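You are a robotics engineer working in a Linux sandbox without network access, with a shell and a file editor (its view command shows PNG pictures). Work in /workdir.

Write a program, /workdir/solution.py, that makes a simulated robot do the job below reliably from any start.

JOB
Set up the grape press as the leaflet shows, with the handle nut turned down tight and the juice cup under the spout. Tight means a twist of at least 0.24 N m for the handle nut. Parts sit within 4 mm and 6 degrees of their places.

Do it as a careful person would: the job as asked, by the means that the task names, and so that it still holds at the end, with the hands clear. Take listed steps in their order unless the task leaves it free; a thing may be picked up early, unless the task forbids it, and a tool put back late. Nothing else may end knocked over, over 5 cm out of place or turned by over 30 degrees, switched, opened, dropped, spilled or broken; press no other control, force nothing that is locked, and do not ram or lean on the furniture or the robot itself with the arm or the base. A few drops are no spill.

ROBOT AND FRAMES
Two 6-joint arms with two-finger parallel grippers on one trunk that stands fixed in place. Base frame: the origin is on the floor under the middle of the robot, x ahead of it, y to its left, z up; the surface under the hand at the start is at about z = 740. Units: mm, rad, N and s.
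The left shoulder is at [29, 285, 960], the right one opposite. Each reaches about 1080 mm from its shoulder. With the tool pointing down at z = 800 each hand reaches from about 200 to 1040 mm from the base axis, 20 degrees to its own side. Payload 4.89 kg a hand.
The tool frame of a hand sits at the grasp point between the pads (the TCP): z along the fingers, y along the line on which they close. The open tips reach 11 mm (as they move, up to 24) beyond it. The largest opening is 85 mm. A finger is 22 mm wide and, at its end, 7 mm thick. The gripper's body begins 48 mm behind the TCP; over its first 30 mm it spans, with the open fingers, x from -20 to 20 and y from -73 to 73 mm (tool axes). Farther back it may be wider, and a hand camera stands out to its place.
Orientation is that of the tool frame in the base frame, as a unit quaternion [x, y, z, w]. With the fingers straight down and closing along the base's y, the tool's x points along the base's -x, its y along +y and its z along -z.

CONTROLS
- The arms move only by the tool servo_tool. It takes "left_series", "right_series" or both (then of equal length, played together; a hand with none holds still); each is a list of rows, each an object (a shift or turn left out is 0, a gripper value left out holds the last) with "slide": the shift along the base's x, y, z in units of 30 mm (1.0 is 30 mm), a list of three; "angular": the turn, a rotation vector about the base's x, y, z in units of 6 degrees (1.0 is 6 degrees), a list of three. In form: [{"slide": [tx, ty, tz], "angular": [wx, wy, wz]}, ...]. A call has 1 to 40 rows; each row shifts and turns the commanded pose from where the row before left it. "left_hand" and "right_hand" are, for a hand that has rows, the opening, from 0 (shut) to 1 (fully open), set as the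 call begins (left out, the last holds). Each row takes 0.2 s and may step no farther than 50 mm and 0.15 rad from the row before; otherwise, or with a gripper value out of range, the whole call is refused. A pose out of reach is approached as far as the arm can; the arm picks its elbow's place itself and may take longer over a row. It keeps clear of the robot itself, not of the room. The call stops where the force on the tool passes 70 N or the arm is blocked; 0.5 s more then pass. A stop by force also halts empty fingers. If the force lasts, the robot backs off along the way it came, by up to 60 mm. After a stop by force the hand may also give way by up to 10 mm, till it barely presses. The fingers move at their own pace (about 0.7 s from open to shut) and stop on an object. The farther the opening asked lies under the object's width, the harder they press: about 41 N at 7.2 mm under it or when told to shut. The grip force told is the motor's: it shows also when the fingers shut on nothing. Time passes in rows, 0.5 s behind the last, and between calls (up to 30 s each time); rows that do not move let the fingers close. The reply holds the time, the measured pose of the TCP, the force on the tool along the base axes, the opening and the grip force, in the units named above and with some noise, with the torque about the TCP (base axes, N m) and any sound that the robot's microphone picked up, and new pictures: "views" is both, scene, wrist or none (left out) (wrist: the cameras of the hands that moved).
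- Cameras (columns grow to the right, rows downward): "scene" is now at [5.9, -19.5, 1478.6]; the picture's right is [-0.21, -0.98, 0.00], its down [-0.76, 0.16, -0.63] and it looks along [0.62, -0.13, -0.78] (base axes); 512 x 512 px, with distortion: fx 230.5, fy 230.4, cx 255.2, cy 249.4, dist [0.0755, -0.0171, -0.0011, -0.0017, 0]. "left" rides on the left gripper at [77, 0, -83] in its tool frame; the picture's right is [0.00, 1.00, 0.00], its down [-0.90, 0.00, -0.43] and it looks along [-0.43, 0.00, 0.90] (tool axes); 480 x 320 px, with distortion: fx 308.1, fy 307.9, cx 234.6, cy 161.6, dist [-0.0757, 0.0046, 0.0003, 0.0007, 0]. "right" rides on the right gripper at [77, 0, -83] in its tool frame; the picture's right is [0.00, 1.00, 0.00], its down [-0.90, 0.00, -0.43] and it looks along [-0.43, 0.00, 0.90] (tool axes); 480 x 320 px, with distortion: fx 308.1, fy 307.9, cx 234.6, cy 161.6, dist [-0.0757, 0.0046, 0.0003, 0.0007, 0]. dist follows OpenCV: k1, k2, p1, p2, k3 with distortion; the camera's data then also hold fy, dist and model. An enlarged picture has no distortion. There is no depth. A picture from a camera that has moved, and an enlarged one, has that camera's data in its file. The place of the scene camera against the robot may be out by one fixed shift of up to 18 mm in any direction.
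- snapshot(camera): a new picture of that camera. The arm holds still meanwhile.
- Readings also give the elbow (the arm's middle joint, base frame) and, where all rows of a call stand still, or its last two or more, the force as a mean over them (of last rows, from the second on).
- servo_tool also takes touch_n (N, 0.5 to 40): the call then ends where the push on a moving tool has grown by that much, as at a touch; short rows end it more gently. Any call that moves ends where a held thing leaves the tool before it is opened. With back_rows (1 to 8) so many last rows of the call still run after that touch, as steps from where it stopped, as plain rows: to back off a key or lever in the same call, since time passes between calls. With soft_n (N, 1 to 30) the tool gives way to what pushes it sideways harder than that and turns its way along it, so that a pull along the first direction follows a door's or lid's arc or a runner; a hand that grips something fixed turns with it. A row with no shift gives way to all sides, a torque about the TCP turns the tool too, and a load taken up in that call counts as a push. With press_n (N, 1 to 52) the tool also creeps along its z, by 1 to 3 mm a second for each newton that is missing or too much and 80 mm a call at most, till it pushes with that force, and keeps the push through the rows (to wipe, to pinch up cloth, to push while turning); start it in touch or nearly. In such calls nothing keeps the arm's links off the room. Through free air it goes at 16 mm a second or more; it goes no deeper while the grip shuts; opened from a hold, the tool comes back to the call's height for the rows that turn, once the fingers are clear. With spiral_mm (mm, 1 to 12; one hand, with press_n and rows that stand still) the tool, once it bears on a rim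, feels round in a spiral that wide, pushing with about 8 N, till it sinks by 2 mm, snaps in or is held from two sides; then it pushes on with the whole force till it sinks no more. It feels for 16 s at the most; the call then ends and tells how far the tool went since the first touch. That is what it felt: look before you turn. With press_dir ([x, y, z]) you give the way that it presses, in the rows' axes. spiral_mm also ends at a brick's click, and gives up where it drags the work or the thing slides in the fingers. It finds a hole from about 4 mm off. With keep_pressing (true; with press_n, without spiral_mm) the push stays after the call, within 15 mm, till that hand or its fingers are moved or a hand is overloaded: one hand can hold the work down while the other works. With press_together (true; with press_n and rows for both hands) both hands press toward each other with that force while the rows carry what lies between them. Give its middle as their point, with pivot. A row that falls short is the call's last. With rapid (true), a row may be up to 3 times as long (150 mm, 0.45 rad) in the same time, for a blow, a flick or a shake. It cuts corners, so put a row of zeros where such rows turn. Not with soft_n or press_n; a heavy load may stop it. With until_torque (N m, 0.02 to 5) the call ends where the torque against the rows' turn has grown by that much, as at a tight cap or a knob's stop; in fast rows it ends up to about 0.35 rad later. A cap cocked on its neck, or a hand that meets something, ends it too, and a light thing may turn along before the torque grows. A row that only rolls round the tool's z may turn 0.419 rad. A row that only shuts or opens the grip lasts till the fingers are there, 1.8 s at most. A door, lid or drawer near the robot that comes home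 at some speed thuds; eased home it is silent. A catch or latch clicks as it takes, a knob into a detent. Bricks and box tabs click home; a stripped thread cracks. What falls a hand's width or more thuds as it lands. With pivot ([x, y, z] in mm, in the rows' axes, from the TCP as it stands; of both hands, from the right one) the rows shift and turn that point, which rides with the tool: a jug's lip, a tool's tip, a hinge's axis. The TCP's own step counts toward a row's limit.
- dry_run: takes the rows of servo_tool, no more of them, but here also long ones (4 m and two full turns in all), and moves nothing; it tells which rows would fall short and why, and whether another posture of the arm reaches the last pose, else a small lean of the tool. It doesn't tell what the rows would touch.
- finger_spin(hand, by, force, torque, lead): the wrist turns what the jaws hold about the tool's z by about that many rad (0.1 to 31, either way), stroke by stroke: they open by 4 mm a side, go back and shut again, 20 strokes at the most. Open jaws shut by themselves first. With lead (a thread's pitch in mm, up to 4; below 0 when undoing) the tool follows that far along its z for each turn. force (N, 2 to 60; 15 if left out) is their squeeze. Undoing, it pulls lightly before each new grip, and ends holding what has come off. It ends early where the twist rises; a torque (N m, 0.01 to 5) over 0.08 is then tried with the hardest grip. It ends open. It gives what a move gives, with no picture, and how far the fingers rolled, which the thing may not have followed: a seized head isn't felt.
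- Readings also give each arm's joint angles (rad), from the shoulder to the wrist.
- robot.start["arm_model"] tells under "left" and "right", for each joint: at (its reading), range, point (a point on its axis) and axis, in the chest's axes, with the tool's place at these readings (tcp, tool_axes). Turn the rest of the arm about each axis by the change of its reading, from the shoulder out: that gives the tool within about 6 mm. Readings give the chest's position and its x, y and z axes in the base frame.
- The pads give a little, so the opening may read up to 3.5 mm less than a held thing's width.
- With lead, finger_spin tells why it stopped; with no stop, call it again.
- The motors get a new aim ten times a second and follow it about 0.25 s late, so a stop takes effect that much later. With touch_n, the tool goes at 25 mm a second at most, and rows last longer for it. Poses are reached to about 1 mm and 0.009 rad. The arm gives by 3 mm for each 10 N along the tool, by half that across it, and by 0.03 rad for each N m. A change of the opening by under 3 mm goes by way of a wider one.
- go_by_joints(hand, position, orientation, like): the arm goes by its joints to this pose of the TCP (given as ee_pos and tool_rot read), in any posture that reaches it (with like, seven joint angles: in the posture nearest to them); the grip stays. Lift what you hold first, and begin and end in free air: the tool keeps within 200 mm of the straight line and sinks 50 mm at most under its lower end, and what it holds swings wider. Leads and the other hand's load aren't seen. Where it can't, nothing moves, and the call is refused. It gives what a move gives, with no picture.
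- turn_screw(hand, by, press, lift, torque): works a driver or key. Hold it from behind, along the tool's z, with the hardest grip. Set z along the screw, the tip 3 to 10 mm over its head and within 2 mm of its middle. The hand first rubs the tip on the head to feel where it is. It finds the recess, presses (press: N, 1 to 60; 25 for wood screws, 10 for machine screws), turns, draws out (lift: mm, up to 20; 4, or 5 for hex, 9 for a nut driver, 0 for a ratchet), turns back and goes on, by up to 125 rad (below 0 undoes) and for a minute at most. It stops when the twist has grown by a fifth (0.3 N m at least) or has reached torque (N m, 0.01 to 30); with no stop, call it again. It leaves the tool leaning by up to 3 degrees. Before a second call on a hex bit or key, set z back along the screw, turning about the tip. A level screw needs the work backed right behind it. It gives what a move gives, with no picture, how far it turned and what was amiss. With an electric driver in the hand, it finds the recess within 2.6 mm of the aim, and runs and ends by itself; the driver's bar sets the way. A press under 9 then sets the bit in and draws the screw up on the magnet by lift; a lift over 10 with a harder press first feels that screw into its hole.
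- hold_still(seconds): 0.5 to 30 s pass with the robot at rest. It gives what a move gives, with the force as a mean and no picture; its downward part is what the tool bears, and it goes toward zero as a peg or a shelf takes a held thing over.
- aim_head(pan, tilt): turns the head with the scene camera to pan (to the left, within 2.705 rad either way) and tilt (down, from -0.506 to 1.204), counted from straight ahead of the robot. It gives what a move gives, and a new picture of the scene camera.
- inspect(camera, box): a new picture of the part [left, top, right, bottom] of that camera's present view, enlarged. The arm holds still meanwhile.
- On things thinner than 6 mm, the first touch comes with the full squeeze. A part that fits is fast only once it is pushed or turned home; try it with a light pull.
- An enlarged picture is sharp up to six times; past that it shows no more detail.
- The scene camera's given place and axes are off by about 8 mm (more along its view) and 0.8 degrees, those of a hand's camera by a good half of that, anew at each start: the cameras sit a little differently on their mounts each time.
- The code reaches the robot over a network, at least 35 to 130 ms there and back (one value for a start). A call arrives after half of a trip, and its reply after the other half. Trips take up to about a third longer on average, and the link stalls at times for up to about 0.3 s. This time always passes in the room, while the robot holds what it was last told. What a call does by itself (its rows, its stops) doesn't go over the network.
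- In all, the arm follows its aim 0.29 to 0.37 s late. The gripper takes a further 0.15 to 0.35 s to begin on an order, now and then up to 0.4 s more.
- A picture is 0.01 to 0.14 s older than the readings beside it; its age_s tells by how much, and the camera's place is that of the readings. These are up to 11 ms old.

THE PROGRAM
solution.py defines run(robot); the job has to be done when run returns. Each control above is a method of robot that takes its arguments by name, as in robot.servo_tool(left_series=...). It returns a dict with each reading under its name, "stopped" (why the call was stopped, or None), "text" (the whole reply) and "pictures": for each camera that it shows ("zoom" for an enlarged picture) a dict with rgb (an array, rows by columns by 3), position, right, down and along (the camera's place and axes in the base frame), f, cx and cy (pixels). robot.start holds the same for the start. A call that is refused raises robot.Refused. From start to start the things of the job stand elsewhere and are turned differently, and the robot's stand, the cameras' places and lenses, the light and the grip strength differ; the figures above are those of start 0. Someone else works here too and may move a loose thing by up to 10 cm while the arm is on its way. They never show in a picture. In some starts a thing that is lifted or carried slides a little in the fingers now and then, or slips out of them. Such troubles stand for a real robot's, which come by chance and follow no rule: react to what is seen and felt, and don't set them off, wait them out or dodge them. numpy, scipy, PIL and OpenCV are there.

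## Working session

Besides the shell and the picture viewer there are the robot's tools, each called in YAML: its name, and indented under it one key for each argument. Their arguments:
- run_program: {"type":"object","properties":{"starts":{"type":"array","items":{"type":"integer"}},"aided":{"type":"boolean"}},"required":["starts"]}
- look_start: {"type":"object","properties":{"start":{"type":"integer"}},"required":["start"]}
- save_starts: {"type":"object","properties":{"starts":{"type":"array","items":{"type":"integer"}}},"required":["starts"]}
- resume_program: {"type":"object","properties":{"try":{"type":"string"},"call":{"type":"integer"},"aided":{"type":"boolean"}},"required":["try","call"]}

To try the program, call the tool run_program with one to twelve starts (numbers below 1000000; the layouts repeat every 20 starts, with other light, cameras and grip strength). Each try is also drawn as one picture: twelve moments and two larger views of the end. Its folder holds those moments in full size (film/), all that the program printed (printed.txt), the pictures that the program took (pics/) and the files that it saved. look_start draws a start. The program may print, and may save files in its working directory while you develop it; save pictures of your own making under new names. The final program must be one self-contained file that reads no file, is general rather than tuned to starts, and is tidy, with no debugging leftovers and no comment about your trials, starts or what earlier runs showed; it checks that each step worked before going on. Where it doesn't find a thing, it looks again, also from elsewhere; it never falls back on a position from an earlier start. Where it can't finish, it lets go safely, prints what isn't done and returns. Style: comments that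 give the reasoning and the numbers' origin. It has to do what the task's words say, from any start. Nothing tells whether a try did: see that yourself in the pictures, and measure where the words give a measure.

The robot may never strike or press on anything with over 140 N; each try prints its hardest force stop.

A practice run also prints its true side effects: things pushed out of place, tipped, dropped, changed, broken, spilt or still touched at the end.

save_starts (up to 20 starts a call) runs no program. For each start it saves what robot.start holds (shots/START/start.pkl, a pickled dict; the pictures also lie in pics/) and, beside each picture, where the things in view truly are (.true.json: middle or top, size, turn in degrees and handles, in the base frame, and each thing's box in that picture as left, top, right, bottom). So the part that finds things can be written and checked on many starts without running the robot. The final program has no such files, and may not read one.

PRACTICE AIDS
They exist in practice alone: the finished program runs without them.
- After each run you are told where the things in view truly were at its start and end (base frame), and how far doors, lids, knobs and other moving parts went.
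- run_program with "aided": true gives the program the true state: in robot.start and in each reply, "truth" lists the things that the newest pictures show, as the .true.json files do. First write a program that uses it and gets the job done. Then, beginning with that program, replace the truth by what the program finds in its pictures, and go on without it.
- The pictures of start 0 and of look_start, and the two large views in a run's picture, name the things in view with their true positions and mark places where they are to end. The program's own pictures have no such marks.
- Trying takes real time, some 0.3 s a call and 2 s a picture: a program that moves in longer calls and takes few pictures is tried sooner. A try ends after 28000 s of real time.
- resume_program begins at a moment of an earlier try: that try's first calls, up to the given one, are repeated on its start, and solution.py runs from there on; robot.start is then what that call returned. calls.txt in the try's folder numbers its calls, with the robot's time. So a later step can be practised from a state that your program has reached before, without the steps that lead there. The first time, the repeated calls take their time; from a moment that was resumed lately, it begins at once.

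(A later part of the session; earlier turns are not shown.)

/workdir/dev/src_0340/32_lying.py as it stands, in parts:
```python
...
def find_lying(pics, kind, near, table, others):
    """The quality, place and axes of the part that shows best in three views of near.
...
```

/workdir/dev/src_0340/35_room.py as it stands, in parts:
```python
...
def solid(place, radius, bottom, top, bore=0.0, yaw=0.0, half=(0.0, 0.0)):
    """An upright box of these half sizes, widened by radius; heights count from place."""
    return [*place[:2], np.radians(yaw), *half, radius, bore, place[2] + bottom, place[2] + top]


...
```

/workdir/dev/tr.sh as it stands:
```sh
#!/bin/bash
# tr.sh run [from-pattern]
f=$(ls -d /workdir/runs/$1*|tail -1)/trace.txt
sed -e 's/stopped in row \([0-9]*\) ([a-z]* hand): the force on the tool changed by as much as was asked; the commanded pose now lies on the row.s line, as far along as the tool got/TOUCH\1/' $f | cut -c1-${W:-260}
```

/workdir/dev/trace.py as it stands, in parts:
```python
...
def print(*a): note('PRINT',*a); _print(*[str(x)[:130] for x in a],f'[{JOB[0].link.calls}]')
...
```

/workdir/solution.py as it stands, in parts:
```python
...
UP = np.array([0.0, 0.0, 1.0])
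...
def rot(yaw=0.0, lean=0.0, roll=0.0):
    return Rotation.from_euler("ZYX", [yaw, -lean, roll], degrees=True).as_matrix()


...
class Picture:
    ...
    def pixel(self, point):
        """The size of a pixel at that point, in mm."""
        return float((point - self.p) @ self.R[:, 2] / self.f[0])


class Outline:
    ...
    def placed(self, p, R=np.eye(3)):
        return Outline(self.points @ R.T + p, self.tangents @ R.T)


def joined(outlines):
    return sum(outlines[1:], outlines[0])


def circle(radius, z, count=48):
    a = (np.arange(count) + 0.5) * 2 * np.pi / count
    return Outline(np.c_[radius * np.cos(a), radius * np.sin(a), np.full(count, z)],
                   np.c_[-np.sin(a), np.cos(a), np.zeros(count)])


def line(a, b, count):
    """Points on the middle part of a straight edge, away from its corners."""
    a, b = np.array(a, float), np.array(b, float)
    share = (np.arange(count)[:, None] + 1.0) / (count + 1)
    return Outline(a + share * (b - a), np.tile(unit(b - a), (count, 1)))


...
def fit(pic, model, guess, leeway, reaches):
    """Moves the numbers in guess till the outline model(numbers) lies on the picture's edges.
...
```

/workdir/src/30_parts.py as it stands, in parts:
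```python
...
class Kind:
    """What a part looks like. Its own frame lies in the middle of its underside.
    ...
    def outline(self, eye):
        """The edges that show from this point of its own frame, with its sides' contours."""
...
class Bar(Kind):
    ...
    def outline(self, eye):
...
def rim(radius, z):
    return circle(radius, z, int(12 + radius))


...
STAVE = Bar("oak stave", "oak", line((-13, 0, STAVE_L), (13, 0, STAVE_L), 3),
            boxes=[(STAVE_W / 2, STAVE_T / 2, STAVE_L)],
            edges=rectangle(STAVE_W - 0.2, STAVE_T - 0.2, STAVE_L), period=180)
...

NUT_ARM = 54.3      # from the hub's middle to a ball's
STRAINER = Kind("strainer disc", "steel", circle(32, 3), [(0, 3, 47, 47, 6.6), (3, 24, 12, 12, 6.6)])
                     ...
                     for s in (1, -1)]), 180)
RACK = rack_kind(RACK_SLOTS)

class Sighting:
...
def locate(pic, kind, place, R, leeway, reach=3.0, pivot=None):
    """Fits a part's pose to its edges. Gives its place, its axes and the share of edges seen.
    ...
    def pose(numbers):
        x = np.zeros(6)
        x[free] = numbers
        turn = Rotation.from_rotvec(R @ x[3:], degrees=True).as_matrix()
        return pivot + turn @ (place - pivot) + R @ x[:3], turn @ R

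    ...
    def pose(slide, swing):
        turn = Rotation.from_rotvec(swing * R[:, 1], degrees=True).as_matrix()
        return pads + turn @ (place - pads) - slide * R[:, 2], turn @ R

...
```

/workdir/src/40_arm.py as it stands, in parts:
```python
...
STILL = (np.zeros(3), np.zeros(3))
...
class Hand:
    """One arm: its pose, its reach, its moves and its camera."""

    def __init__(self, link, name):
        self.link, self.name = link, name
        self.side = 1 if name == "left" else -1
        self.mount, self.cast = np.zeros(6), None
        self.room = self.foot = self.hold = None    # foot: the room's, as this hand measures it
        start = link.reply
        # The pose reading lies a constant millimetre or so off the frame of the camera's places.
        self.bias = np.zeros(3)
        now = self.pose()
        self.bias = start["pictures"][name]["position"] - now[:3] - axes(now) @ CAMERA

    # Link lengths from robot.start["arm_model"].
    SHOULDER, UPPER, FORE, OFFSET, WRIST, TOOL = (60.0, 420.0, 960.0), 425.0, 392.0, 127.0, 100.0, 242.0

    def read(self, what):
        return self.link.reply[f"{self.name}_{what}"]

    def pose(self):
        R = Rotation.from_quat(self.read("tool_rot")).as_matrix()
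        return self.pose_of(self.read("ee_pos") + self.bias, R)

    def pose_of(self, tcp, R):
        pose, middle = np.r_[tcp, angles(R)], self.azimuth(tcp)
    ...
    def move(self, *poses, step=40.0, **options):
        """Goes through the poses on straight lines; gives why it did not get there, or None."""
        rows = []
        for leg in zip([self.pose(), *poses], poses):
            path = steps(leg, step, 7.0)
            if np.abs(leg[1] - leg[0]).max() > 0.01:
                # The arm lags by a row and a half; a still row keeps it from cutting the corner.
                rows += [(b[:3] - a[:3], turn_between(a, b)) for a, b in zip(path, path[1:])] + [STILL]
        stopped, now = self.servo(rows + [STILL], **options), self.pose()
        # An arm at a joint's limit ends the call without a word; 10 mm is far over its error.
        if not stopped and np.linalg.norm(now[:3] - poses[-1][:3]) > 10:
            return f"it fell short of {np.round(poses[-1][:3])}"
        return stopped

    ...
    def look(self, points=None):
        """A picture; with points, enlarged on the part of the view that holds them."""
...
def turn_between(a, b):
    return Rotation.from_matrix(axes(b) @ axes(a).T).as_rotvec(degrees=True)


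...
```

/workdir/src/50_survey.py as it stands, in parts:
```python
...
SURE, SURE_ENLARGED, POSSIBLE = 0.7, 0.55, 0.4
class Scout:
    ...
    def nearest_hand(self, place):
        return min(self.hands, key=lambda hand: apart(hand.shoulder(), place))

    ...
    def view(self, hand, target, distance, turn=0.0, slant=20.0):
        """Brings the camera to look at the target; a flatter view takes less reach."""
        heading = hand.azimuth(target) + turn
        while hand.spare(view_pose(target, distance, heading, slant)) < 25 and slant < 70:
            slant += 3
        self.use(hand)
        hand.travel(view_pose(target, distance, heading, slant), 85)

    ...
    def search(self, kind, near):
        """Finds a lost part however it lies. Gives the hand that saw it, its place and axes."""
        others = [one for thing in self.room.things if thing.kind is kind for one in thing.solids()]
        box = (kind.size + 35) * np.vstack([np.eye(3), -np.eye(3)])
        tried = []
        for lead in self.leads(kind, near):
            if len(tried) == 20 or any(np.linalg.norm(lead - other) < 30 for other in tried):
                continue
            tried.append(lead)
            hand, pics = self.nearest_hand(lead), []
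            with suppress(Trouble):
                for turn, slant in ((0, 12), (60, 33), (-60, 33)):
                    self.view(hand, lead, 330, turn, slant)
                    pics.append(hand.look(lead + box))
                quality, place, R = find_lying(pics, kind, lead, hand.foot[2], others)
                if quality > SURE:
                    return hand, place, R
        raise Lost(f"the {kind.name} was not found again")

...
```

```bash
cd /workdir && cat src/20_pic.py
```

```text
# ---------------------------------------------------------------- pictures and outlines

def sample(image, uv):
    uv = np.clip(np.nan_to_num(uv), -1e4, 1e4).astype(np.float32)
    return cv2.remap(image, uv[..., 0], uv[..., 1], cv2.INTER_LINEAR,
                     borderMode=cv2.BORDER_REPLICATE)


# Hues as (log red/green, log green/blue) against the table, and how far they may stray.
COLOURS = {"oak": ((0.23, 0.35), (0.11, 0.14)), "brass": ((0.10, 0.55), (0.20, 0.30)),
           "red": ((0.95, 0.05), (0.70, 0.22)), "steel": ((0.0, 0.0), (0.12, 0.10)),
           "cream": ((0.02, 0.10), (0.10, 0.13))}


class Picture:
    """A picture with its camera model.

    mount is the camera's error, a shift and a turn, and cast is the hue it gives the table."""

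    def __init__(self, data, mount=np.zeros(6), cast=None):
        self.rgb = np.asarray(data["rgb"]).astype(np.float32)
        self.f = np.array([data["f"], data.get("fy", data["f"])], float)
        self.c = np.array([data["cx"], data["cy"]], float)
        self.dist = np.array(data.get("dist", np.zeros(5)), float)
        self.given_p = np.array(data["position"], float)
        self.given_R = Rotation.from_matrix(
            np.array([data["right"], data["down"], data["along"]], float).T).as_matrix()
        self.set_mount(mount)
        self.balls = None       # the gripper's, for a hand camera
        log = np.log(cv2.GaussianBlur(self.rgb, (0, 0), 0.8) + 8)
        self.hue, self.cast = log[..., :2] - log[..., 1:], cast
        if cast is None:
            # All else here is warmer than the grey table, so the coolest pixels tell the cast.
            lit = self.hue[log[..., 1] > np.percentile(log[..., 1], 40)]
            self.cast = np.median(lit[lit.sum(1) <= np.percentile(lit.sum(1), 35)], axis=0)
        # The square root evens out the grain between dark and bright faces.
        self.tone = cv2.GaussianBlur(np.sqrt(self.rgb + 4) * 16, (0, 0), 0.8)

    def colour(self, name):
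        """For each pixel, 0 to 1: how near its hue is to that colour's."""
        middle, spread = COLOURS[name]
        off = (self.hue - self.cast - middle) / spread
        return np.exp(-0.5 * ((off * off) ** 2).sum(-1)).astype(np.float32)

    def share_of(self, name, points):
        """How much of these points shows that colour."""
        uv = self.project(points)
        return float((sample(self.colour(name), uv[None])[0] * self.shows(uv, 0)).mean())

    def set_mount(self, mount):
        self.p = self.given_p + self.given_R @ mount[:3]
        self.R = self.given_R @ Rotation.from_rotvec(np.radians(mount[3:])).as_matrix()

    def project(self, points):
        d = (np.asarray(points, float) - self.p) @ self.R
        # Points behind or far beside the camera are sent well outside the picture.
        x = np.clip(d[..., :2] / np.maximum(d[..., 2:], 1e-3), -1.6, 1.6)
        if self.dist.any():
            k1, k2, p1, p2, k3 = self.dist
            a, b = x[..., 0], x[..., 1]
            r2 = a * a + b * b
            g = 1 + r2 * (k1 + r2 * (k2 + r2 * k3))
            x = np.stack([a * g + 2 * p1 * a * b + p2 * (r2 + 2 * a * a),
                          b * g + p1 * (r2 + 2 * b * b) + 2 * p2 * a * b], -1)
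        return x * self.f + self.c

    def shows(self, uv, border=3):
        size = np.array(self.rgb.shape[1::-1])
        return np.all((uv >= border) & (uv < size - 1 - border), axis=-1)

    def pixel(self, point):
        """The size of a pixel at that point, in mm."""
        return float((point - self.p) @ self.R[:, 2] / self.f[0])


class Outline:
    """Points on edges, each with the edge's direction."""

    def __init__(self, points, tangents):
        self.points, self.tangents = np.asarray(points, float), np.asarray(tangents, float)

    def __add__(self, other):
        return Outline(np.vstack([self.points, other.points]),
                       np.vstack([self.tangents, other.tangents]))

    def __getitem__(self, keep):
        return Outline(self.points[keep], self.tangents[keep])

    def placed(self, p, R=np.eye(3)):
        return Outline(self.points @ R.T + p, self.tangents @ R.T)


def joined(outlines):
    return sum(outlines[1:], outlines[0])


def circle(radius, z, count=48):
    a = (np.arange(count) + 0.5) * 2 * np.pi / count
    return Outline(np.c_[radius * np.cos(a), radius * np.sin(a), np.full(count, z)],
                   np.c_[-np.sin(a), np.cos(a), np.zeros(count)])


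def line(a, b, count):
    """Points on the middle part of a straight edge, away from its corners."""
    a, b = np.array(a, float), np.array(b, float)
    share = (np.arange(count)[:, None] + 1.0) / (count + 1)
    return Outline(a + share * (b - a), np.tile(unit(b - a), (count, 1)))


def rectangle(long, short, z):
    x, y = long / 2, short / 2
    return joined([line((-x, s * y, z), (x, s * y, z), 6) + line((s * x, -y, z), (s * x, y, z), 3)
                   for s in (1, -1)])


def find_edges(pic, outline, reach):
    """Looks across each outline point, reach pixels either way, for the nearest strong edge.

    Gives the edges' pixels, their normals, and where there was one."""
    uv = pic.project(outline.points)
    t = pic.project(outline.points + 0.5 * outline.tangents) - uv + 1e-9
    normal = unit(np.c_[-t[:, 1], t[:, 0]])
    steps = np.arange(-reach - 1.0, reach + 1.01, 0.5)
    profile = sample(pic.tone, uv[:, None] + steps[None, :, None] * normal[:, None])
    slope = np.linalg.norm(profile[:, 2:] - profile[:, :-2], axis=-1)
    steps, middle = steps[2:-2], slope[:, 1:-1]
    peaks = (middle >= slope[:, :-2]) & (middle >= slope[:, 2:])
    k = (peaks * np.sqrt(middle) * np.exp(-0.5 * (steps / reach) ** 2)).argmax(1)
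    i = np.arange(len(k))
    a, b, c = slope[i, k], slope[i, k + 1], slope[i, k + 2]
    fine = np.clip(0.5 * (a - c) / np.minimum(a - 2 * b + c, -1e-6), -1, 1)
    found = peaks[i, k] & (b > 3.0) & pic.shows(uv)     # 3 lies just over the grain's slope
    return uv + (steps[k] + 0.5 * fine)[:, None] * normal, normal, found


def fit(pic, model, guess, leeway, reaches):
    """Moves the numbers in guess till the outline model(numbers) lies on the picture's edges.

    leeway is how far each number is expected to be off, and reaches are the search widths in
    pixels, pass by pass. Gives the numbers and the share of points that lie on an edge."""
    x = np.zeros(len(guess))        # in units of the leeway
    for reach in reaches:
        uv, normal, found = find_edges(pic, model(guess + x * leeway), reach)
        drawn = np.array([pic.project(model(guess + (x + step) * leeway).points)
                          for step in np.vstack([np.zeros(len(x)), 0.05 * np.eye(len(x))])])
        misses = ((drawn - uv) * normal).sum(-1)[:, found]
        slopes, step = (misses[1:] - misses[0]) / 0.05, np.zeros(len(x))
        for spread in np.maximum(0.5, reach / np.array([1, 2, 3, 4, 4, 4])):
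            # Far misses count little, and as neighbours err alike, four count as one reading.
            weights = slopes / (4 * (spread ** 2 + (misses[0] + step @ slopes) ** 2))
            step = -np.linalg.solve(weights @ slopes.T + np.eye(len(x)), weights @ misses[0] + x)
        x = x + step
    hits = np.abs(misses[0] + step @ slopes) < max(0.9, reach / 2)
    return guess + x * leeway, float(hits.sum() / max(pic.shows(drawn[0]).sum(), 20))


class Map:
    """A square of the table, redrawn from one picture as if seen from straight above."""

    def __init__(self, pic, centre, half, cell):
        self.pic, self.cell, self.fields = pic, cell, {}
        side = np.arange(-half, half + cell / 2, cell)
        self.xy = np.stack(np.meshgrid(centre[0] + side, centre[1] + side, indexing="ij"), -1)

    def level(self, image, z):
        """The image laid on the plane at height z; 0 where the picture does not reach."""
        uv = self.pic.project(np.dstack([self.xy, np.full(self.xy.shape[:2], z)]))
        shown = self.pic.shows(uv, 1)
        values = sample(image, uv)
        return values * (shown[..., None] if values.ndim == 3 else shown), shown

    def edge_field(self, z):
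        """Edge directions as doubled angles, so that dark-light and light-dark count alike."""
        if z not in self.fields:
            tone, shown = self.level(self.pic.tone, z)
            gx, gy = np.gradient(cv2.GaussianBlur(tone, (0, 0), 0.6), axis=(0, 1))
            inside = cv2.erode(shown.astype(np.uint8), np.ones((7, 7), np.uint8))
            weight = inside / ((gx * gx + gy * gy).sum(-1) + 12.0)
            self.fields[z] = [(part.sum(-1) * weight).astype(np.float32)
                              for part in (gx * gx - gy * gy, 2 * gx * gy)]
        return self.fields[z]

    def gather(self, field, points, weights):
        """For each cell, the weighted sum of the field at these offsets from it."""
        cells = np.round(points[:, :2] / self.cell).astype(int)
        half = np.abs(cells).max()
        kernel = np.zeros((2 * half + 1,) * 2, np.float32)
        np.add.at(kernel, tuple((cells + half).T), weights)
        return cv2.filter2D(field, -1, kernel, borderType=cv2.BORDER_CONSTANT)

    def match(self, outline):
        """How well the outline, shifted to each cell, lies on edges: 1 at best."""
        score = 0.0
        heights = np.round(outline.points[:, 2], 1)
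        for z in np.unique(heights):
            part = outline[heights == z]
            tx, ty = part.tangents[:, 0], part.tangents[:, 1]
            for field, weights in zip(self.edge_field(z), (ty * ty - tx * tx, -2 * tx * ty)):
                score = score + self.gather(field, part.points, weights)
        return score / len(heights)

    def peaks(self, score, count, spacing):
        """The best cells, at least spacing apart, as (score, xy)."""
        score, found = score.copy(), []
        for _ in range(count):
            i = np.unravel_index(score.argmax(), score.shape)
            found.append((float(score[i]), self.xy[i]))
            score[np.linalg.norm(self.xy - self.xy[i], axis=-1) < spacing] = -1
        return found


# The ring's top: its two rims and the ten sockets, which lie 18 degrees off the spout.
SOCKET_RING = joined(
    [circle(RING_IN, 0), circle(RING_OUT, 0)]
    + [rectangle(STAVE_W + 0.6, STAVE_T + 0.6, 0).placed(SOCKET_R * way(a), rot(a + 90))
       for a in range(18, 360, 36)])


def pan_candidates(pic):
    """The places ahead of the robot that look most like a red dish of the pan's size."""
    top = Map(pic, (700, 0), 700, 5.0)
    dish = np.vstack([circle(r, 0, 2 * r).points for r in range(5, int(PAN_R), 5)])
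    score = top.gather(top.level(pic.colour("red"), TABLE + RING)[0], dish, 1 / len(dish))
    return [np.r_[xy, TABLE + RING] for value, xy in top.peaks(score, 3, 150) if value > 0.4]


def find_ring(pic, near, half):
    """The socket ring's middle and yaw (up to a multiple of 36) in one picture, or None."""
    top = Map(pic, near, half + 80, 1.25)
    # An uncalibrated camera may see the ring some 15 mm too high or too low.
    for z in near[2] + np.array([0, 8, -8, 16, -16]):
        score, xy, yaw = max((top.peaks(top.match(SOCKET_RING.placed(z * UP, rot(yaw))), 1, 0)[0]
                              + (yaw,) for yaw in range(-18, 18, 3)), key=lambda found: found[0])
        ring, share = fit(pic, lambda x: SOCKET_RING.placed(x[:3], rot(x[3])),
                          np.r_[xy, z, yaw], np.array([8, 8, 15, 3.0]), (4, 3, 2, 2))
        if score > 0.4 and share > 0.6:
            return ring
    return None


def calibrate(pics, rings):
    """Fits the camera's mount and the ring's place together to views from several sides.

    Gives the mount, the ring (x, y, z, yaw) and the median miss in pixels."""
    edges = [find_edges(pic, SOCKET_RING.placed(ring[:3], rot(ring[3])), 2)
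             for pic, ring in zip(pics, rings)]
    # Each view numbered the sockets by its own yaw.
    turns = [36 * round((ring[3] - rings[0][3]) / 36) for ring in rings]
    leeway = np.array([5, 5, 5, 0.5, 0.5, 0.5])     # the task's figures for a hand camera

    # A view's given place is unsteady by 0.1 mm, so each may also slide by half a pixel.
    leeway = np.r_[leeway, np.full(4, np.inf), np.full(2 * len(pics), 0.5)]

    def misses(x):
        off = []
        for pic, (uv, normal, found), turn, slide in zip(pics, edges, turns, x[10:].reshape(-1, 2)):
            pic.set_mount(x[:6])
            points = SOCKET_RING.placed(x[6:9], rot(x[9] + turn)).points
            off.append(((pic.project(points) + slide - uv) * normal).sum(1)[found])
        return np.concatenate(off + [0.4 * x / leeway])

    x = least_squares(misses, np.r_[np.zeros(6), rings[0], np.zeros(2 * len(pics))]).x
    x = least_squares(misses, x, loss="soft_l1", f_scale=0.5).x
    return x[:6], x[6:10], float(max(np.median(np.abs(misses(x))), np.abs(x[10:]).max() / 4))
```

```bash
cd /workdir && W=200 dev/tr.sh 032_start15 | grep -i "nut" | grep -v "lyin+" | head -40; ls runs/032_start15/film | head -20
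```

```text
[34 t51] find 1.50 handle nut 0.88@371,-278 0.44@681,-138 0.36@633,-119
[47 t107] grasp handle nut shift [0.09 0.   0.  ] yaw 0.20 q 0.68 truth None
[60 t131] PRINT handle nut: the fingers have closed on less than they held
[65 t143] find 1.50 handle nut 0.63@469,-415 0.38@480,-363 0.32@566,-176
[71 t158] lying handle nut q 0.66 mid [ 465.1 -413.5  755. ] tilt 28.08 truth None None
[81 t205] lying handle nut q 0.31 mid [ 329.  -301.6  797.4] tilt 84.21 truth None None
[83 t238] find 1.50 handle nut 0.56@467,-415 0.44@670,-137 0.40@718,-35
[89 t256] lying handle nut q 0.42 mid [ 680.5 -137.1  788.4] tilt 61.43 truth None None
[95 t300] lying handle nut q 0.50 mid [700.6 -44.2 798. ] tilt 83.43 truth None None
[103 t346] find 1.50 handle nut 0.52@467,-415 0.40@697,-111 0.37@579,-69
[109 t363] lying handle nut q 0.42 mid [ 707.7 -112.   801.5] tilt 91.54 truth None None
[115 t405] lying handle nut q 0.38 mid [ 548.4 -506.9  800. ] tilt 62.61 truth None None
[125 t461] lying handle nut q 0.27 mid [ 324.3 -237.4  802.7] tilt 69.15 truth None None
[132 t506] lying handle nut q 0.20 mid [573.  150.1 795.1] tilt 88.95 truth None None
[138 t547] lying handle nut q 0.27 mid [614.1  92.2 798.6] tilt 67.21 truth None None
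[140 t581] find 1.50 handle nut 0.43@718,-105 0.38@644,-67 0.38@688,-74
[146 t595] lying handle nut q 0.23 mid [620.2  95.7 802.2] tilt 72.94 truth None None
[152 t637] lying handle nut q 0.20 mid [677.5 139.1 810.3] tilt 89.50 truth None None
[159 t683] find 1.50 handle nut 0.60@467,-413 0.34@494,-328 0.28@477,-361
[165 t698] lying handle nut q 0.44 mid [ 551.2 -115.9  818.3] tilt 70.17 truth None None
[175 t753] lying handle nut q 0.39 mid [547.6 -90.9 809.4] tilt 84.22 truth None None
[182 t799] lying handle nut q 0.25 mid [655.8 202.4 763.1] tilt 62.65 truth None None
[185 t835] find 1.50 handle nut 0.62@468,-414 0.36@567,-182 0.29@607,-314
[187 t840] find 1.50 handle nut 0.61@466,-414 0.46@663,-119 0.40@610,-20
[189 t846] find 1.50 handle nut 0.42@676,-104 0.42@713,-55 0.40@610,-104
[192 t856] find 1.50 handle nut 0.44@661,-23 0.43@723,-43 0.41@606,-106
[194 t862] find 1.50 handle nut 0.41@637,-48 0.39@712,-85 0.39@681,-55
[197 t871] find 1.50 handle nut 0.55@466,-411 0.32@572,-186 0.30@453,-465
[203 t890] find 1.50 handle nut 0.50@467,-415 0.38@620,-85 0.38@648,-129
[205 t895] find 1.50 handle nut 0.41@624,-137 0.39@604,-74 0.37@686,-18
[207 t901] find 1.50 handle nut 0.49@468,-353 0.45@465,-416 0.44@674,-140
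[210 t911] find 1.50 handle nut 0.43@634,-74 0.43@666,-62 0.40@606,-143
[212 t919] find 1.50 handle nut 0.45@680,-94 0.37@658,-59 0.26@696,-67
[215 t929] find 1.50 handle nut 0.60@466,-413 0.42@663,-126 0.41@623,-107
[218 t938] PRINT FAILED handle nut the handle nut was not found again
00_0s.png
01_33s.png
02_85s.png
03_128s.png
04_238s.png
05_439s.png
06_732s.png
07_1032s.png
08_1423s.png
09_1694s.png
10_1988s.png
11_2304s.png
```

View /workdir/runs/032_start15/film.png

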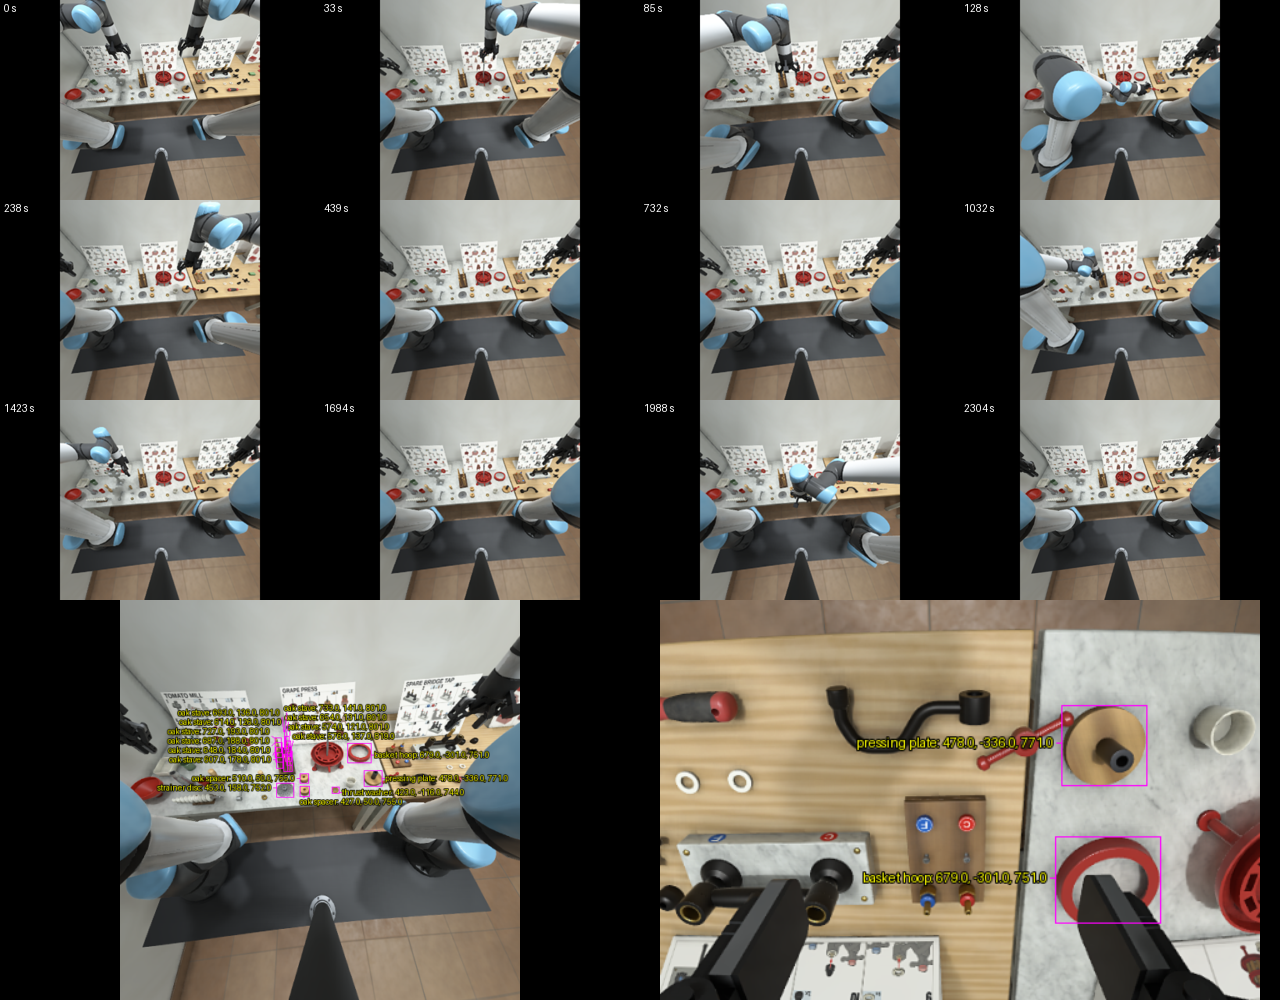

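```bash
cd /workdir && python - <<'EOF'
def sub(f,a,b):
    s=open(f).read(); assert s.count(a)==1,(f,a,s.count(a)); open(f,'w').write(s.replace(a,b))
S='src/50_survey.py'
sub(S,'''            hand, pics = self.nearest_hand(lead), []
            with suppress(Trouble):
                for turn, slant in ((0, 12), (60, 33), (-60, 33)):
                    self.view(hand, lead, 330, turn, slant)
                    pics.append(hand.look(lead + box))
                quality, place, R = find_lying(pics, kind, lead, hand.foot[2], others)
                if quality > SURE:
                    return hand, place, R
''','''            hand = self.nearest_hand(lead)
            with suppress(Trouble):
                # A middling match is looked at again from other sides.
                for sides in ((0, 60, -60), (-30, 95, 30), (30, -95, -30)):
                    pics = []
                    for turn, slant in zip(sides, (12, 33, 33)):
                        self.view(hand, lead, 330, turn, slant)
                        pics.append(hand.look(lead + box))
                    quality, place, R = find_lying(pics, kind, lead, hand.foot[2], others)
                    if quality > SURE:
                        return hand, place, R
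                    if quality < SURE_ENLARGED:
                        break
                    lead = place + kind.height / 2 * R[:, 2]
''')
EOF
awk 'length>100{print FILENAME":"FNR": "$0}' src/*.py; python -m pyflakes --version; python -m pycodestyle --version; python -m flake8 --version
```

```text
src/30_parts.py:14:         self.edges = joined(tops + [rim(tier[4], tier[1]) for tier in tiers[-1:]] + [edges] * bool(edges))
src/30_parts.py:37:             inside |= (z > bottom + 0.3) & (z < top - 0.3) & (depth > 0.3) & (depth < high - bore - 0.3)
src/30_parts.py:48:                     parts.append(line(low * u + bottom * UP, high * u + top * UP, int(top - bottom) // 3))
src/30_parts.py:98: STRAINER = Kind("strainer disc", "steel", circle(32, 3), [(0, 3, 47, 47, 6.6), (3, 24, 12, 12, 6.6)])
src/30_parts.py:99: PLATE = Kind("pressing plate", "oak", circle(38, 15), [(0, 15.2, 47, 47, 6.4), (15.2, 61.4, 12.8, 12.8, 6.4)])
src/30_parts.py:103: CUP = Kind("juice cup", "cream", circle(24.6, 42, 12) + circle(15, 42, 36), [(0, 42.2, 22.8, 26, 23.3)])
src/30_parts.py:104: NUT = Kind("handle nut", "red", line((-60, 0, 16), (-8, 0, 16), 8) + line((8, 0, 16), (60, 0, 16), 8),
src/30_parts.py:107:                   + [circle(8, 11, 12)[circle(8, 11, 12).points[:, 0] * s > -5].placed([NUT_ARM * s, 0, 0])
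src/30_parts.py:127:                 + [solid(self.place, 0, 0, top, 0, self.yaw, half) for *half, top in self.kind.boxes])
src/30_parts.py:157:     reaches = np.maximum(2.0, np.array([reach, reach / 2, reach / 4, 0.5]) / pic.pixel(place + R[:, 2] * kind.height / 2))
src/30_parts.py:158:     x, share = fit(pic, lambda x: outline.placed(*pose(x)), np.zeros(free.sum()), leeway[free], reaches)
src/30_parts.py:216:     place, R, share = locate(pic, kind, place, rot(yaw), (2, 2, 0, 0, 0, 2 * bool(kind.period)), reach)
src/32_lying.py:51:                                      or abs(R[2, 0] - turned[2, 0]) > 0.5 for other, turned in best):
src/32_lying.py:77:         return (quality - 0.4) * sum(len(kind.outline(R.T @ (pic.p - place)).points) for pic in pics)
src/35_room.py:15:     for a, b, x, radius in ((heel, joint, 5, 6.5), (joint, elbow, 7.5, 6.5), (heel, (12.7, -76.6), 14, 6)):
src/40_arm.py:53:     SHOULDER, UPPER, FORE, OFFSET, WRIST, TOOL = (60.0, 420.0, 960.0), 425.0, 392.0, 127.0, 100.0, 242.0
src/40_arm.py:173:                 rows += [(b[:3] - a[:3], turn_between(a, b)) for a, b in zip(path, path[1:])] + [STILL]
python3.13: No module named pyflakes
python3.13: No module named pycodestyle
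python3.13: No module named flake8
```

```bash
cd /workdir && python - <<'EOF'
def sub(f,a,b):
    s=open(f).read(); assert s.count(a)==1,(f,a,s.count(a)); open(f,'w').write(s.replace(a,b))
A='src/40_arm.py'; J='src/60_job.py'; S='src/50_survey.py'; P='src/30_parts.py'; L='src/32_lying.py'; R='src/35_room.py'
sub(P,'''        self.edges = joined(tops + [rim(tier[4], tier[1]) for tier in tiers[-1:]] + [edges] * bool(edges))
''','''        mouth = [rim(bore, top) for _, top, _, _, bore in tiers[-1:]]
        self.edges = joined(tops + mouth + ([edges] if edges else []))
''')
sub(P,'''            inside |= (z > bottom + 0.3) & (z < top - 0.3) & (depth > 0.3) & (depth < high - bore - 0.3)
''','''            inside |= np.min([z - bottom, top - z, depth, high - bore - depth], 0) > 0.3
''')
sub(P,'''                    parts.append(line(low * u + bottom * UP, high * u + top * UP, int(top - bottom) // 3))
''','''                    parts.append(line(low * u + bottom * UP, high * u + top * UP,
                                      int(top - bottom) // 3))
''')
s=open(P).read(); a=s.index('NUT_ARM = '); b=s.index('RACK = rack_kind')
s=s[:a]+'''def handle_end(side):
    """The edges of one of the nut's two arms and of the ball on it."""
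    ball = circle(8, 11, 12)
    return (joined([line((18 * side, y, 11), (46 * side, y, 11), 6) for y in (-5, 5)])
            + ball[ball.points[:, 0] * side > -5].placed([NUT_ARM * side, 0, 0]))


NUT_ARM = 54.3      # from the hub's middle to a ball's
STRAINER = Kind("strainer disc", "steel", circle(32, 3),
                [(0, 3, 47, 47, 6.6), (3, 24, 12, 12, 6.6)])
PLATE = Kind("pressing plate", "oak", circle(38, 15),
             [(0, 15.2, 47, 47, 6.4), (15.2, 61.4, 12.8, 12.8, 6.4)])
HOOP = Kind("basket hoop", "red", circle(60, 23), [(0, 23, 72, 68, 52.7)])
SPACER = Kind("oak spacer", "oak", circle(16, 30), [(0, 30, 24, 24, 7.8)])
WASHER = Kind("thrust washer", "brass", circle(13, 8), [(0, 8, 18, 18, 7.2)])
CUP = Kind("juice cup", "cream", circle(24.6, 42, 12) + circle(15, 42, 36),
           [(0, 42.2, 22.8, 26, 23.3)])
NUT = Kind("handle nut", "red",
           line((-60, 0, 16), (-8, 0, 16), 8) + line((8, 0, 16), (60, 0, 16), 8),
           [(0, 22, 15, 15, 6.2)], [(NUT_ARM + 8, 8, 19)], handle_end(1) + handle_end(-1), 180)
'''+s[b:]
open(P,'w').write(s)
sub(P,'''                + [solid(self.place, 0, 0, top, 0, self.yaw, half) for *half, top in self.kind.boxes])
''','''                + [solid(self.place, 0, 0, top, 0, self.yaw, half)
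                   for *half, top in self.kind.boxes])
''')
sub(P,'''    reaches = np.maximum(2.0, np.array([reach, reach / 2, reach / 4, 0.5]) / pic.pixel(place + R[:, 2] * kind.height / 2))
    x, share = fit(pic, lambda x: outline.placed(*pose(x)), np.zeros(free.sum()), leeway[free], reaches)
''','''    pixel = pic.pixel(place + R[:, 2] * kind.height / 2)
    x, share = fit(pic, lambda x: outline.placed(*pose(x)), np.zeros(free.sum()), leeway[free],
                   np.maximum(2.0, np.array([reach, reach / 2, reach / 4, 0.5]) / pixel))
''')
sub(P,'''    place, R, share = locate(pic, kind, place, rot(yaw), (2, 2, 0, 0, 0, 2 * bool(kind.period)), reach)
''','''    leeway = (2, 2, 0, 0, 0, 2 * bool(kind.period))
    place, R, share = locate(pic, kind, place, rot(yaw), leeway, reach)
''')
sub(L,'''                                     or abs(R[2, 0] - turned[2, 0]) > 0.5 for other, turned in best):
''','''                                     or abs(R[2, 0] - turned[2, 0]) > 0.5
                                     for other, turned in best):
''')
sub(L,'''        return (quality - 0.4) * sum(len(kind.outline(R.T @ (pic.p - place)).points) for pic in pics)
''','''        outlines = [kind.outline(R.T @ (pic.p - place)) for pic in pics]
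        return (quality - 0.4) * len(joined(outlines).points)
''')
sub(R,'''    for a, b, x, radius in ((heel, joint, 5, 6.5), (joint, elbow, 7.5, 6.5), (heel, (12.7, -76.6), 14, 6)):
''','''    for a, b, x, radius in ((heel, joint, 5, 6.5), (joint, elbow, 7.5, 6.5),
                            (heel, (12.7, -76.6), 14, 6)):
''')
sub(A,'''
    # Link lengths from robot.start["arm_model"].
    SHOULDER, UPPER, FORE, OFFSET, WRIST, TOOL = (60.0, 420.0, 960.0), 425.0, 392.0, 127.0, 100.0, 242.0
''','')
sub(A,'''    """One arm: its pose, its reach, its moves and its camera."""

''','''    """One arm: its pose, its reach, its moves and its camera."""

    # The left shoulder's place and the links' lengths, from robot.start["arm_model"].
    SHOULDER = (60.0, 420.0, 960.0)
    UPPER, FORE, OFFSET, WRIST, TOOL = 425.0, 392.0, 127.0, 100.0, 242.0

''')
sub(A,'''                rows += [(b[:3] - a[:3], turn_between(a, b)) for a, b in zip(path, path[1:])] + [STILL]
''','''                rows += [(b[:3] - a[:3], turn_between(a, b)) for a, b in zip(path, path[1:])]
                rows.append(STILL)
''')
EOF
cat > build.sh <<'EOF'
#!/bin/bash
# build.sh [extra files]
cd /workdir && python - "$@" <<'PY'
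import sys,glob
parts=[open(f).read().strip('\n') for f in sorted(glob.glob('src/*.py'))+sys.argv[1:]]
open('solution.py','w').write('\n\n\n'.join(parts)+'\n')
PY
EOF
chmod +x build.sh; ./build.sh; awk 'length>100{print FILENAME":"FNR": "$0}' solution.py; wc -l solution.py; python - <<'EOF'
import ast,re,collections
src=open('/workdir/solution.py').read(); t=ast.parse(src)
names=collections.Counter(re.findall(r'[A-Za-z_]\w*',src))
for n in ast.walk(t):
    if isinstance(n,(ast.FunctionDef,ast.ClassDef)) and names[n.name]<2: print('unused',n.name)
    if isinstance(n,ast.Name) and isinstance(n.ctx,ast.Store) and names[n.id]<2: print('unused var',n.id)
    if isinstance(n,ast.Attribute) and isinstance(n.ctx,ast.Store) and names[n.attr]<2: print('unused attr',n.attr)
import numpy as np,glob
new={}; exec(src,new); old={}; exec(''.join(open(f).read() for f in sorted(glob.glob('/workdir/dev/src_0340/*.py'))),old)
for k in 'STRAINER PLATE HOOP SPACER WASHER CUP NUT STAVE RACK'.split():
    f=lambda d:np.array(sorted(map(tuple,d[k].outline(np.array([100.,50,200])).points.round(3))))
    print(k,np.allclose(f(new),f(old)),end=' ')
EOF
./build.sh dev/trace.py
```

```text
1811 solution.py
unused run
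unused __add__
unused __getitem__
STRAINER True PLATE True HOOP True SPACER True WASHER True CUP True NUT True STAVE True RACK True 
```

run_program:
  starts: [102,107,115,119]

```text
start 102: the program ran to its end; ended at 1224 s after 528 calls; force stops 0; side effects: none; picture: runs/033_start102/film.png
truly, at the start (base frame, mm): strainer disc middle [637.0, 72.0, 752.0], turned 80.0 degrees; pressing plate middle [714.0, -305.0, 771.0], turned 94.0 degrees; oak spacer middle [832.0, 212.0, 755.0], turned -140.0 degrees; oak spacer middle [617.0, -34.0, 755.0], turned 75.0 degrees; thrust washer middle [628.0, -352.0, 744.0], turned 4.0 degrees; oak stave middle [743.0, 140.0, 801.0], turned 177.0 degrees; oak stave middle [783.0, 139.0, 801.0], turned 177.0 degrees; oak stave middle [822.0, 137.0, 801.0], turned 177.0 degrees; oak stave middle [862.0, 135.0, 801.0], turned 177.0 degrees; oak stave middle [902.0, 133.0, 801.0], turned 177.0 degrees; oak stave middle [740.0, 88.0, 801.0], turned 177.0 degrees; oak stave middle [780.0, 87.0, 801.0], turned 177.0 degrees; oak stave middle [820.0, 85.0, 801.0], turned 177.0 degrees; oak stave middle [860.0, 83.0, 801.0], turned 177.0 degrees; basket hoop middle [884.0, -286.0, 751.0], turned 82.0 degrees; juice cup middle [654.0, -190.0, 761.0], turned 101.0 degrees
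truly, at the end (base frame, mm): pressing plate middle [830.0, -91.0, 855.0], turned 103.0 degrees; oak spacer middle [830.0, -90.0, 931.0], turned -160.0 degrees; oak spacer middle [831.0, -90.0, 901.0], turned -6.0 degrees; oak stave middle [886.0, -108.0, 855.0], turned -108.0 degrees; oak stave middle [774.0, -72.0, 855.0], turned -108.0 degrees; oak stave middle [796.0, -42.0, 855.0], turned -144.0 degrees; oak stave middle [864.0, -43.0, 855.0], turned 144.0 degrees; oak stave middle [796.0, -138.0, 855.0], turned 144.0 degrees; oak stave middle [865.0, -138.0, 855.0], turned -144.0 degrees; oak stave middle [885.0, -72.0, 855.0], turned 108.0 degrees; oak stave middle [830.0, -149.0, 855.0], turned 180.0 degrees; oak stave middle [774.0, -108.0, 855.0], turned 108.0 degrees; basket hoop middle [828.0, -91.0, 901.0], turned 87.0 degrees; juice cup middle [703.0, -90.0, 761.0], turned 98.0 degrees; handle nut middle [830.0, -90.0, 965.0], turned -16.0 degrees; white worm middle [620.0, 576.0, 766.0], turned 90.0 degrees
strainer disc: the fingers have closed on less than they held [54]
basket hoop: the fingers shut to 0 mm, not to 18 mm [288]
oak spacer: the fingers have closed on less than they held [323]
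The handle nut holds 0.56 N m. [509]
The press is set up. [527]

start 107: the program ran to its end; ended at 990 s after 437 calls; force stops 0; side effects: none; picture: runs/033_start107/film.png
truly, at the start (base frame, mm): strainer disc middle [590.0, 104.0, 752.0], turned 77.0 degrees; pressing plate middle [659.0, -381.0, 771.0], turned 98.0 degrees; oak spacer middle [611.0, -63.0, 755.0], turned 96.0 degrees; oak spacer middle [542.0, -76.0, 755.0], turned -91.0 degrees; thrust washer middle [598.0, -192.0, 744.0], turned 112.0 degrees; oak stave middle [701.0, 125.0, 801.0], turned -163.0 degrees; oak stave middle [740.0, 137.0, 801.0], turned -163.0 degrees; oak stave middle [778.0, 148.0, 801.0], turned -163.0 degrees; oak stave middle [816.0, 160.0, 801.0], turned -163.0 degrees; oak stave middle [855.0, 171.0, 801.0], turned -163.0 degrees; oak stave middle [716.0, 75.0, 801.0], turned -163.0 degrees; oak stave middle [755.0, 87.0, 801.0], turned -163.0 degrees; oak stave middle [793.0, 98.0, 801.0], turned -163.0 degrees; oak stave middle [831.0, 110.0, 801.0], turned -163.0 degrees; oak stave middle [870.0, 121.0, 801.0], turned -163.0 degrees; basket hoop middle [845.0, -354.0, 751.0], turned 92.0 degrees
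truly, at the end (base frame, mm): strainer disc middle [781.0, -140.0, 812.0], turned 67.0 degrees; pressing plate middle [780.0, -140.0, 855.0], turned 118.0 degrees; oak spacer middle [781.0, -140.0, 931.0], turned 86.0 degrees; oak spacer middle [780.0, -140.0, 901.0], turned -99.0 degrees; thrust washer middle [779.0, -140.0, 950.0], turned 114.0 degrees; oak stave middle [815.0, -188.0, 855.0], turned -144.0 degrees; oak stave middle [780.0, -199.0, 855.0], turned -180.0 degrees; oak stave middle [745.0, -92.0, 855.0], turned -144.0 degrees; oak stave middle [724.0, -158.0, 855.0], turned 108.0 degrees; oak stave middle [814.0, -92.0, 855.0], turned 144.0 degrees; oak stave middle [836.0, -158.0, 855.0], turned -108.0 degrees; oak stave middle [836.0, -121.0, 855.0], turned 108.0 degrees; oak stave middle [724.0, -122.0, 855.0], turned -108.0 degrees; oak stave middle [780.0, -81.0, 855.0], turned -180.0 degrees; oak stave middle [746.0, -188.0, 855.0], turned 144.0 degrees; basket hoop middle [779.0, -140.0, 901.0], turned 100.0 degrees
The handle nut holds 0.57 N m. [419]
The press is set up. [436]

start 115: the program ran to its end; ended at 1038 s after 473 calls; force stops 0; side effects: none; picture: runs/033_start115/film.png
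truly, at the start (base frame, mm): strainer disc middle [453.0, 158.0, 752.0], turned 91.0 degrees; pressing plate middle [477.0, -335.0, 771.0], turned 104.0 degrees; oak spacer middle [430.0, 53.0, 755.0], turned 103.0 degrees; oak spacer middle [510.0, 50.0, 755.0], turned 100.0 degrees; thrust washer middle [423.0, -116.0, 744.0], turned -75.0 degrees; oak stave middle [568.0, 173.0, 801.0], turned -173.0 degrees; oak stave middle [607.0, 178.0, 801.0], turned -173.0 degrees; oak stave middle [647.0, 183.0, 801.0], turned -173.0 degrees; oak stave middle [687.0, 188.0, 801.0], turned -173.0 degrees; oak stave middle [726.0, 193.0, 801.0], turned -173.0 degrees; oak stave middle [574.0, 121.0, 801.0], turned -173.0 degrees; oak stave middle [614.0, 126.0, 801.0], turned -173.0 degrees; oak stave middle [654.0, 131.0, 801.0], turned -173.0 degrees; oak stave middle [693.0, 136.0, 801.0], turned -173.0 degrees; oak stave middle [733.0, 141.0, 801.0], turned -173.0 degrees; basket hoop middle [679.0, -301.0, 751.0], turned 74.0 degrees
truly, at the end (base frame, mm): strainer disc middle [630.0, -90.0, 812.0], turned 72.0 degrees; pressing plate middle [630.0, -89.0, 855.0], turned 125.0 degrees; oak spacer middle [629.0, -90.0, 901.0], turned 83.0 degrees; oak spacer middle [630.0, -90.0, 931.0], turned 90.0 degrees; thrust washer middle [630.0, -90.0, 950.0], turned -35.0 degrees; oak stave middle [665.0, -138.0, 855.0], turned -144.0 degrees; oak stave middle [574.0, -72.0, 855.0], turned -108.0 degrees; oak stave middle [686.0, -72.0, 855.0], turned -72.0 degrees; oak stave middle [574.0, -108.0, 855.0], turned -72.0 degrees; oak stave middle [665.0, -42.0, 855.0], turned 144.0 degrees; oak stave middle [686.0, -108.0, 855.0], turned -108.0 degrees; oak stave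 middle [595.0, -42.0, 855.0], turned -144.0 degrees; oak stave middle [630.0, -149.0, 855.0], turned 180.0 degrees; oak stave middle [630.0, -31.0, 855.0], turned -180.0 degrees; oak stave middle [595.0, -138.0, 855.0], turned 144.0 degrees; basket hoop middle [631.0, -91.0, 901.0], turned 89.0 degrees
The handle nut holds 0.59 N m. [449]
The press is set up. [472]

start 119: the program ran to its end; ended at 1063 s after 473 calls; force stops 0; side effects: none; picture: runs/033_start119/film.png
truly, at the start (base frame, mm): strainer disc middle [634.0, 138.0, 752.0], turned -169.0 degrees; pressing plate middle [715.0, -323.0, 771.0], turned 86.0 degrees; oak spacer middle [617.0, 23.0, 755.0], turned -35.0 degrees; oak spacer middle [620.0, -58.0, 755.0], turned 92.0 degrees; thrust washer middle [605.0, -124.0, 744.0], turned -42.0 degrees; oak stave middle [767.0, 101.0, 801.0], turned 179.0 degrees; oak stave middle [807.0, 100.0, 801.0], turned 179.0 degrees; oak stave middle [847.0, 99.0, 801.0], turned 179.0 degrees; oak stave middle [887.0, 98.0, 801.0], turned 179.0 degrees; oak stave middle [927.0, 98.0, 801.0], turned 179.0 degrees; oak stave middle [766.0, 49.0, 801.0], turned 179.0 degrees; oak stave middle [806.0, 48.0, 801.0], turned 179.0 degrees; oak stave middle [846.0, 47.0, 801.0], turned 179.0 degrees; oak stave middle [886.0, 46.0, 801.0], turned 179.0 degrees; oak stave middle [926.0, 46.0, 801.0], turned 179.0 degrees; basket hoop middle [871.0, -302.0, 751.0], turned 96.0 degrees
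truly, at the end (base frame, mm): pressing plate middle [829.0, -90.0, 855.0], turned 105.0 degrees; oak spacer middle [831.0, -90.0, 901.0], turned -35.0 degrees; oak spacer middle [829.0, -90.0, 931.0], turned 82.0 degrees; oak stave middle [886.0, -108.0, 855.0], turned -108.0 degrees; oak stave middle [774.0, -71.0, 855.0], turned -108.0 degrees; oak stave middle [795.0, -42.0, 855.0], turned -144.0 degrees; oak stave middle [864.0, -43.0, 855.0], turned 144.0 degrees; oak stave middle [795.0, -138.0, 855.0], turned 144.0 degrees; oak stave middle [865.0, -138.0, 855.0], turned -144.0 degrees; oak stave middle [886.0, -72.0, 855.0], turned 108.0 degrees; oak stave middle [830.0, -149.0, 855.0], turned -180.0 degrees; oak stave middle [774.0, -108.0, 855.0], turned 108.0 degrees; oak stave middle [830.0, -31.0, 855.0], turned 180.0 degrees; basket hoop middle [829.0, -91.0, 901.0], turned 104.0 degrees; juice cup middle [705.0, -90.0, 761.0], turned 94.0 degrees; handle nut middle [830.0, -90.0, 965.0], turned 163.0 degrees
The handle nut holds 0.58 N m. [454]
The press is set up. [472]
```

```bash
cd /workdir; W=210 dev/tr.sh 033_start102 | grep -v "lyin+\|oak stave\|TOUCH" | sed -n '3,200p' | grep -v "find 1.50" | head -60
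```

```text
[34 t52] find 0.50 juice cup 0.72@655,-189
[40 t84] find 1.36 stave rack 0.46@820,110
[41 t84] find 1.36 stave rack 0.32@780,111
[42 t84] find 1.36 stave rack 
[48 t118] grasp strainer disc shift [-0. -0.  0.] yaw 0 q 0.85 truth None
[54 t131] STOP stopped in row 9 (left hand): the held thing left the tool; the commanded pose is now the measured one {} [-193.3  161.   223. ] [-0.5  0.8  0.6] 0.20
[54 t131] PRINT strainer disc: the fingers have closed on less than they held
[64 t148] lying strainer disc q 0.89 mid [633.4  57.3 750.2] tilt 0.29 truth None None
[66 t166] grasp strainer disc shift [-0.01  0.01  0.  ] yaw 0 q 0.77 truth None
[77 t185] hold l strainer disc shift [ 0.96 -0.1  -0.04] turn [-0.14  0.34 -0.  ] q 0.76  truth None
[82 t201] lowered strainer disc -0.11 calls 5 [-0.9 -1.   7.8] 19.70
[86 t210] grasp pressing plate shift [0.   0.01 0.  ] yaw 0 q 0.88 truth None
[95 t227] hold l pressing plate shift [-0.42 -0.67 -0.6 ] turn [-0.37 -0.2  -0.02] q 0.84  truth None
[99 t241] lowered pressing plate 1.14 calls 4 [-1.3  0.9  9. ] 19.70
[283 t639] grasp basket hoop shift [0.3  0.06 0.  ] yaw 0 q 0.51 truth None
[288 t650] PRINT basket hoop: the fingers shut to 0 mm, not to 18 mm
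[297 t667] lying basket hoop q 0.83 mid [ 828.2 -259.9  752.4] tilt 0.16 truth None None
[299 t685] grasp basket hoop shift [ 0.01 -0.    0.  ] yaw 0 q 0.55 truth None
[308 t702] hold r basket hoop shift [ 2.4  0.  -0.5] turn [ 0.39 -0.12 -0.  ] q 0.92 ADOPT truth None
[311 t711] lowered basket hoop -1.15 calls 3 [-0.9 -1.   6. ] 20.20
[312 t711] hold r basket hoop shift [-0.25  0.39  0.78] turn [ 0.34 -0.13 -0.28] q 0.86  truth None
[316 t720] grasp oak spacer shift [0.   0.01 0.  ] yaw 0 q 0.68 truth None
[323 t733] STOP stopped in row 7 (right hand): the held thing left the tool; the commanded pose is now the measured one {} [-214.    55.1  173.9] [ 0.7  0.7 -0.7] 0.00
[323 t733] PRINT oak spacer: the fingers have closed on less than they held
[335 t760] lying oak spacer q 0.91 mid [630.1 -74.1 755.3] tilt 0.45 truth None None
[337 t769] grasp oak spacer shift [0.01 0.   0.  ] yaw 0 q 0.61 truth None
[347 t787] hold r oak spacer shift [ 1.6  0.3 -0.7] turn [ 0.14  0.1  -0.  ] q 0.91  truth None
[352 t799] lowered oak spacer 0.15 calls 5 [-2.8 -0.7  9. ] 19.80
[357 t813] grasp oak spacer shift [-0.    0.01  0.  ] yaw 0 q 0.76 truth None
[368 t833] hold l oak spacer shift [ 1.9 -0.  -0.3] turn [0.45 0.1  0.  ] q 0.97  truth None
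[374 t844] lowered oak spacer -0.07 calls 6 [-0.1  1.4  7.3] 20.50
[379 t858] grasp thrust washer shift [-0.03 -0.03  0.  ] yaw 0 q 0.73 truth None
[386 t873] hold r thrust washer shift [-0.53 -0.15  0.8 ] turn [ 0.4  3.  -0. ] q 0.88 ADOPT truth None
[389 t880] lowered thrust washer 0.37 calls 3 [-1.7 -2.7  7.5] 20.40
[393 t887] grasp handle nut shift [-0.    0.01  0.  ] yaw 0.00 q 0.73 truth None
[400 t902] hold r handle nut shift [ 0.86  0.15 -0.85] turn [-0.25  0.37  0.44] q 0.75  truth None
[407 t913] lowered handle nut 0.31 calls 7 [-5.2 -0.8  8.6] 20.00
[411 t919] find 0.78 handle nut 0.76@833,-89
[411 t919] sight handle nut [2.7 0.5 0. ] 0.76
[496 t1160] STOP stopped in row 11 (right hand): the torque grew by the amount asked; the commanded pose is now the measured one {'press_n': 4, 'until_torque': 0.15} None [ 0.1  0.  -0.3] 28.70
[509 t1183] find 0.78 handle nut 0.68@830,-90
[509 t1183] sight handle nut [-0.38 -0.28  0.  ] 0.68
[509 t1183] PRINT The handle nut holds 0.56 N m.
[511 t1189] grasp juice cup shift [-0.03 -0.    0.  ] yaw 0 q 0.71 truth None
[527 t1220] find 0.50 juice cup 0.66@704,-89
[527 t1220] sight juice cup [-1.3 -0.3  0. ] 0.66
[527 t1220] PRINT The press is set up.
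[528 t1224] cpu 106.99 foot [830.6 -89.9 740.6] spout 179.90
```

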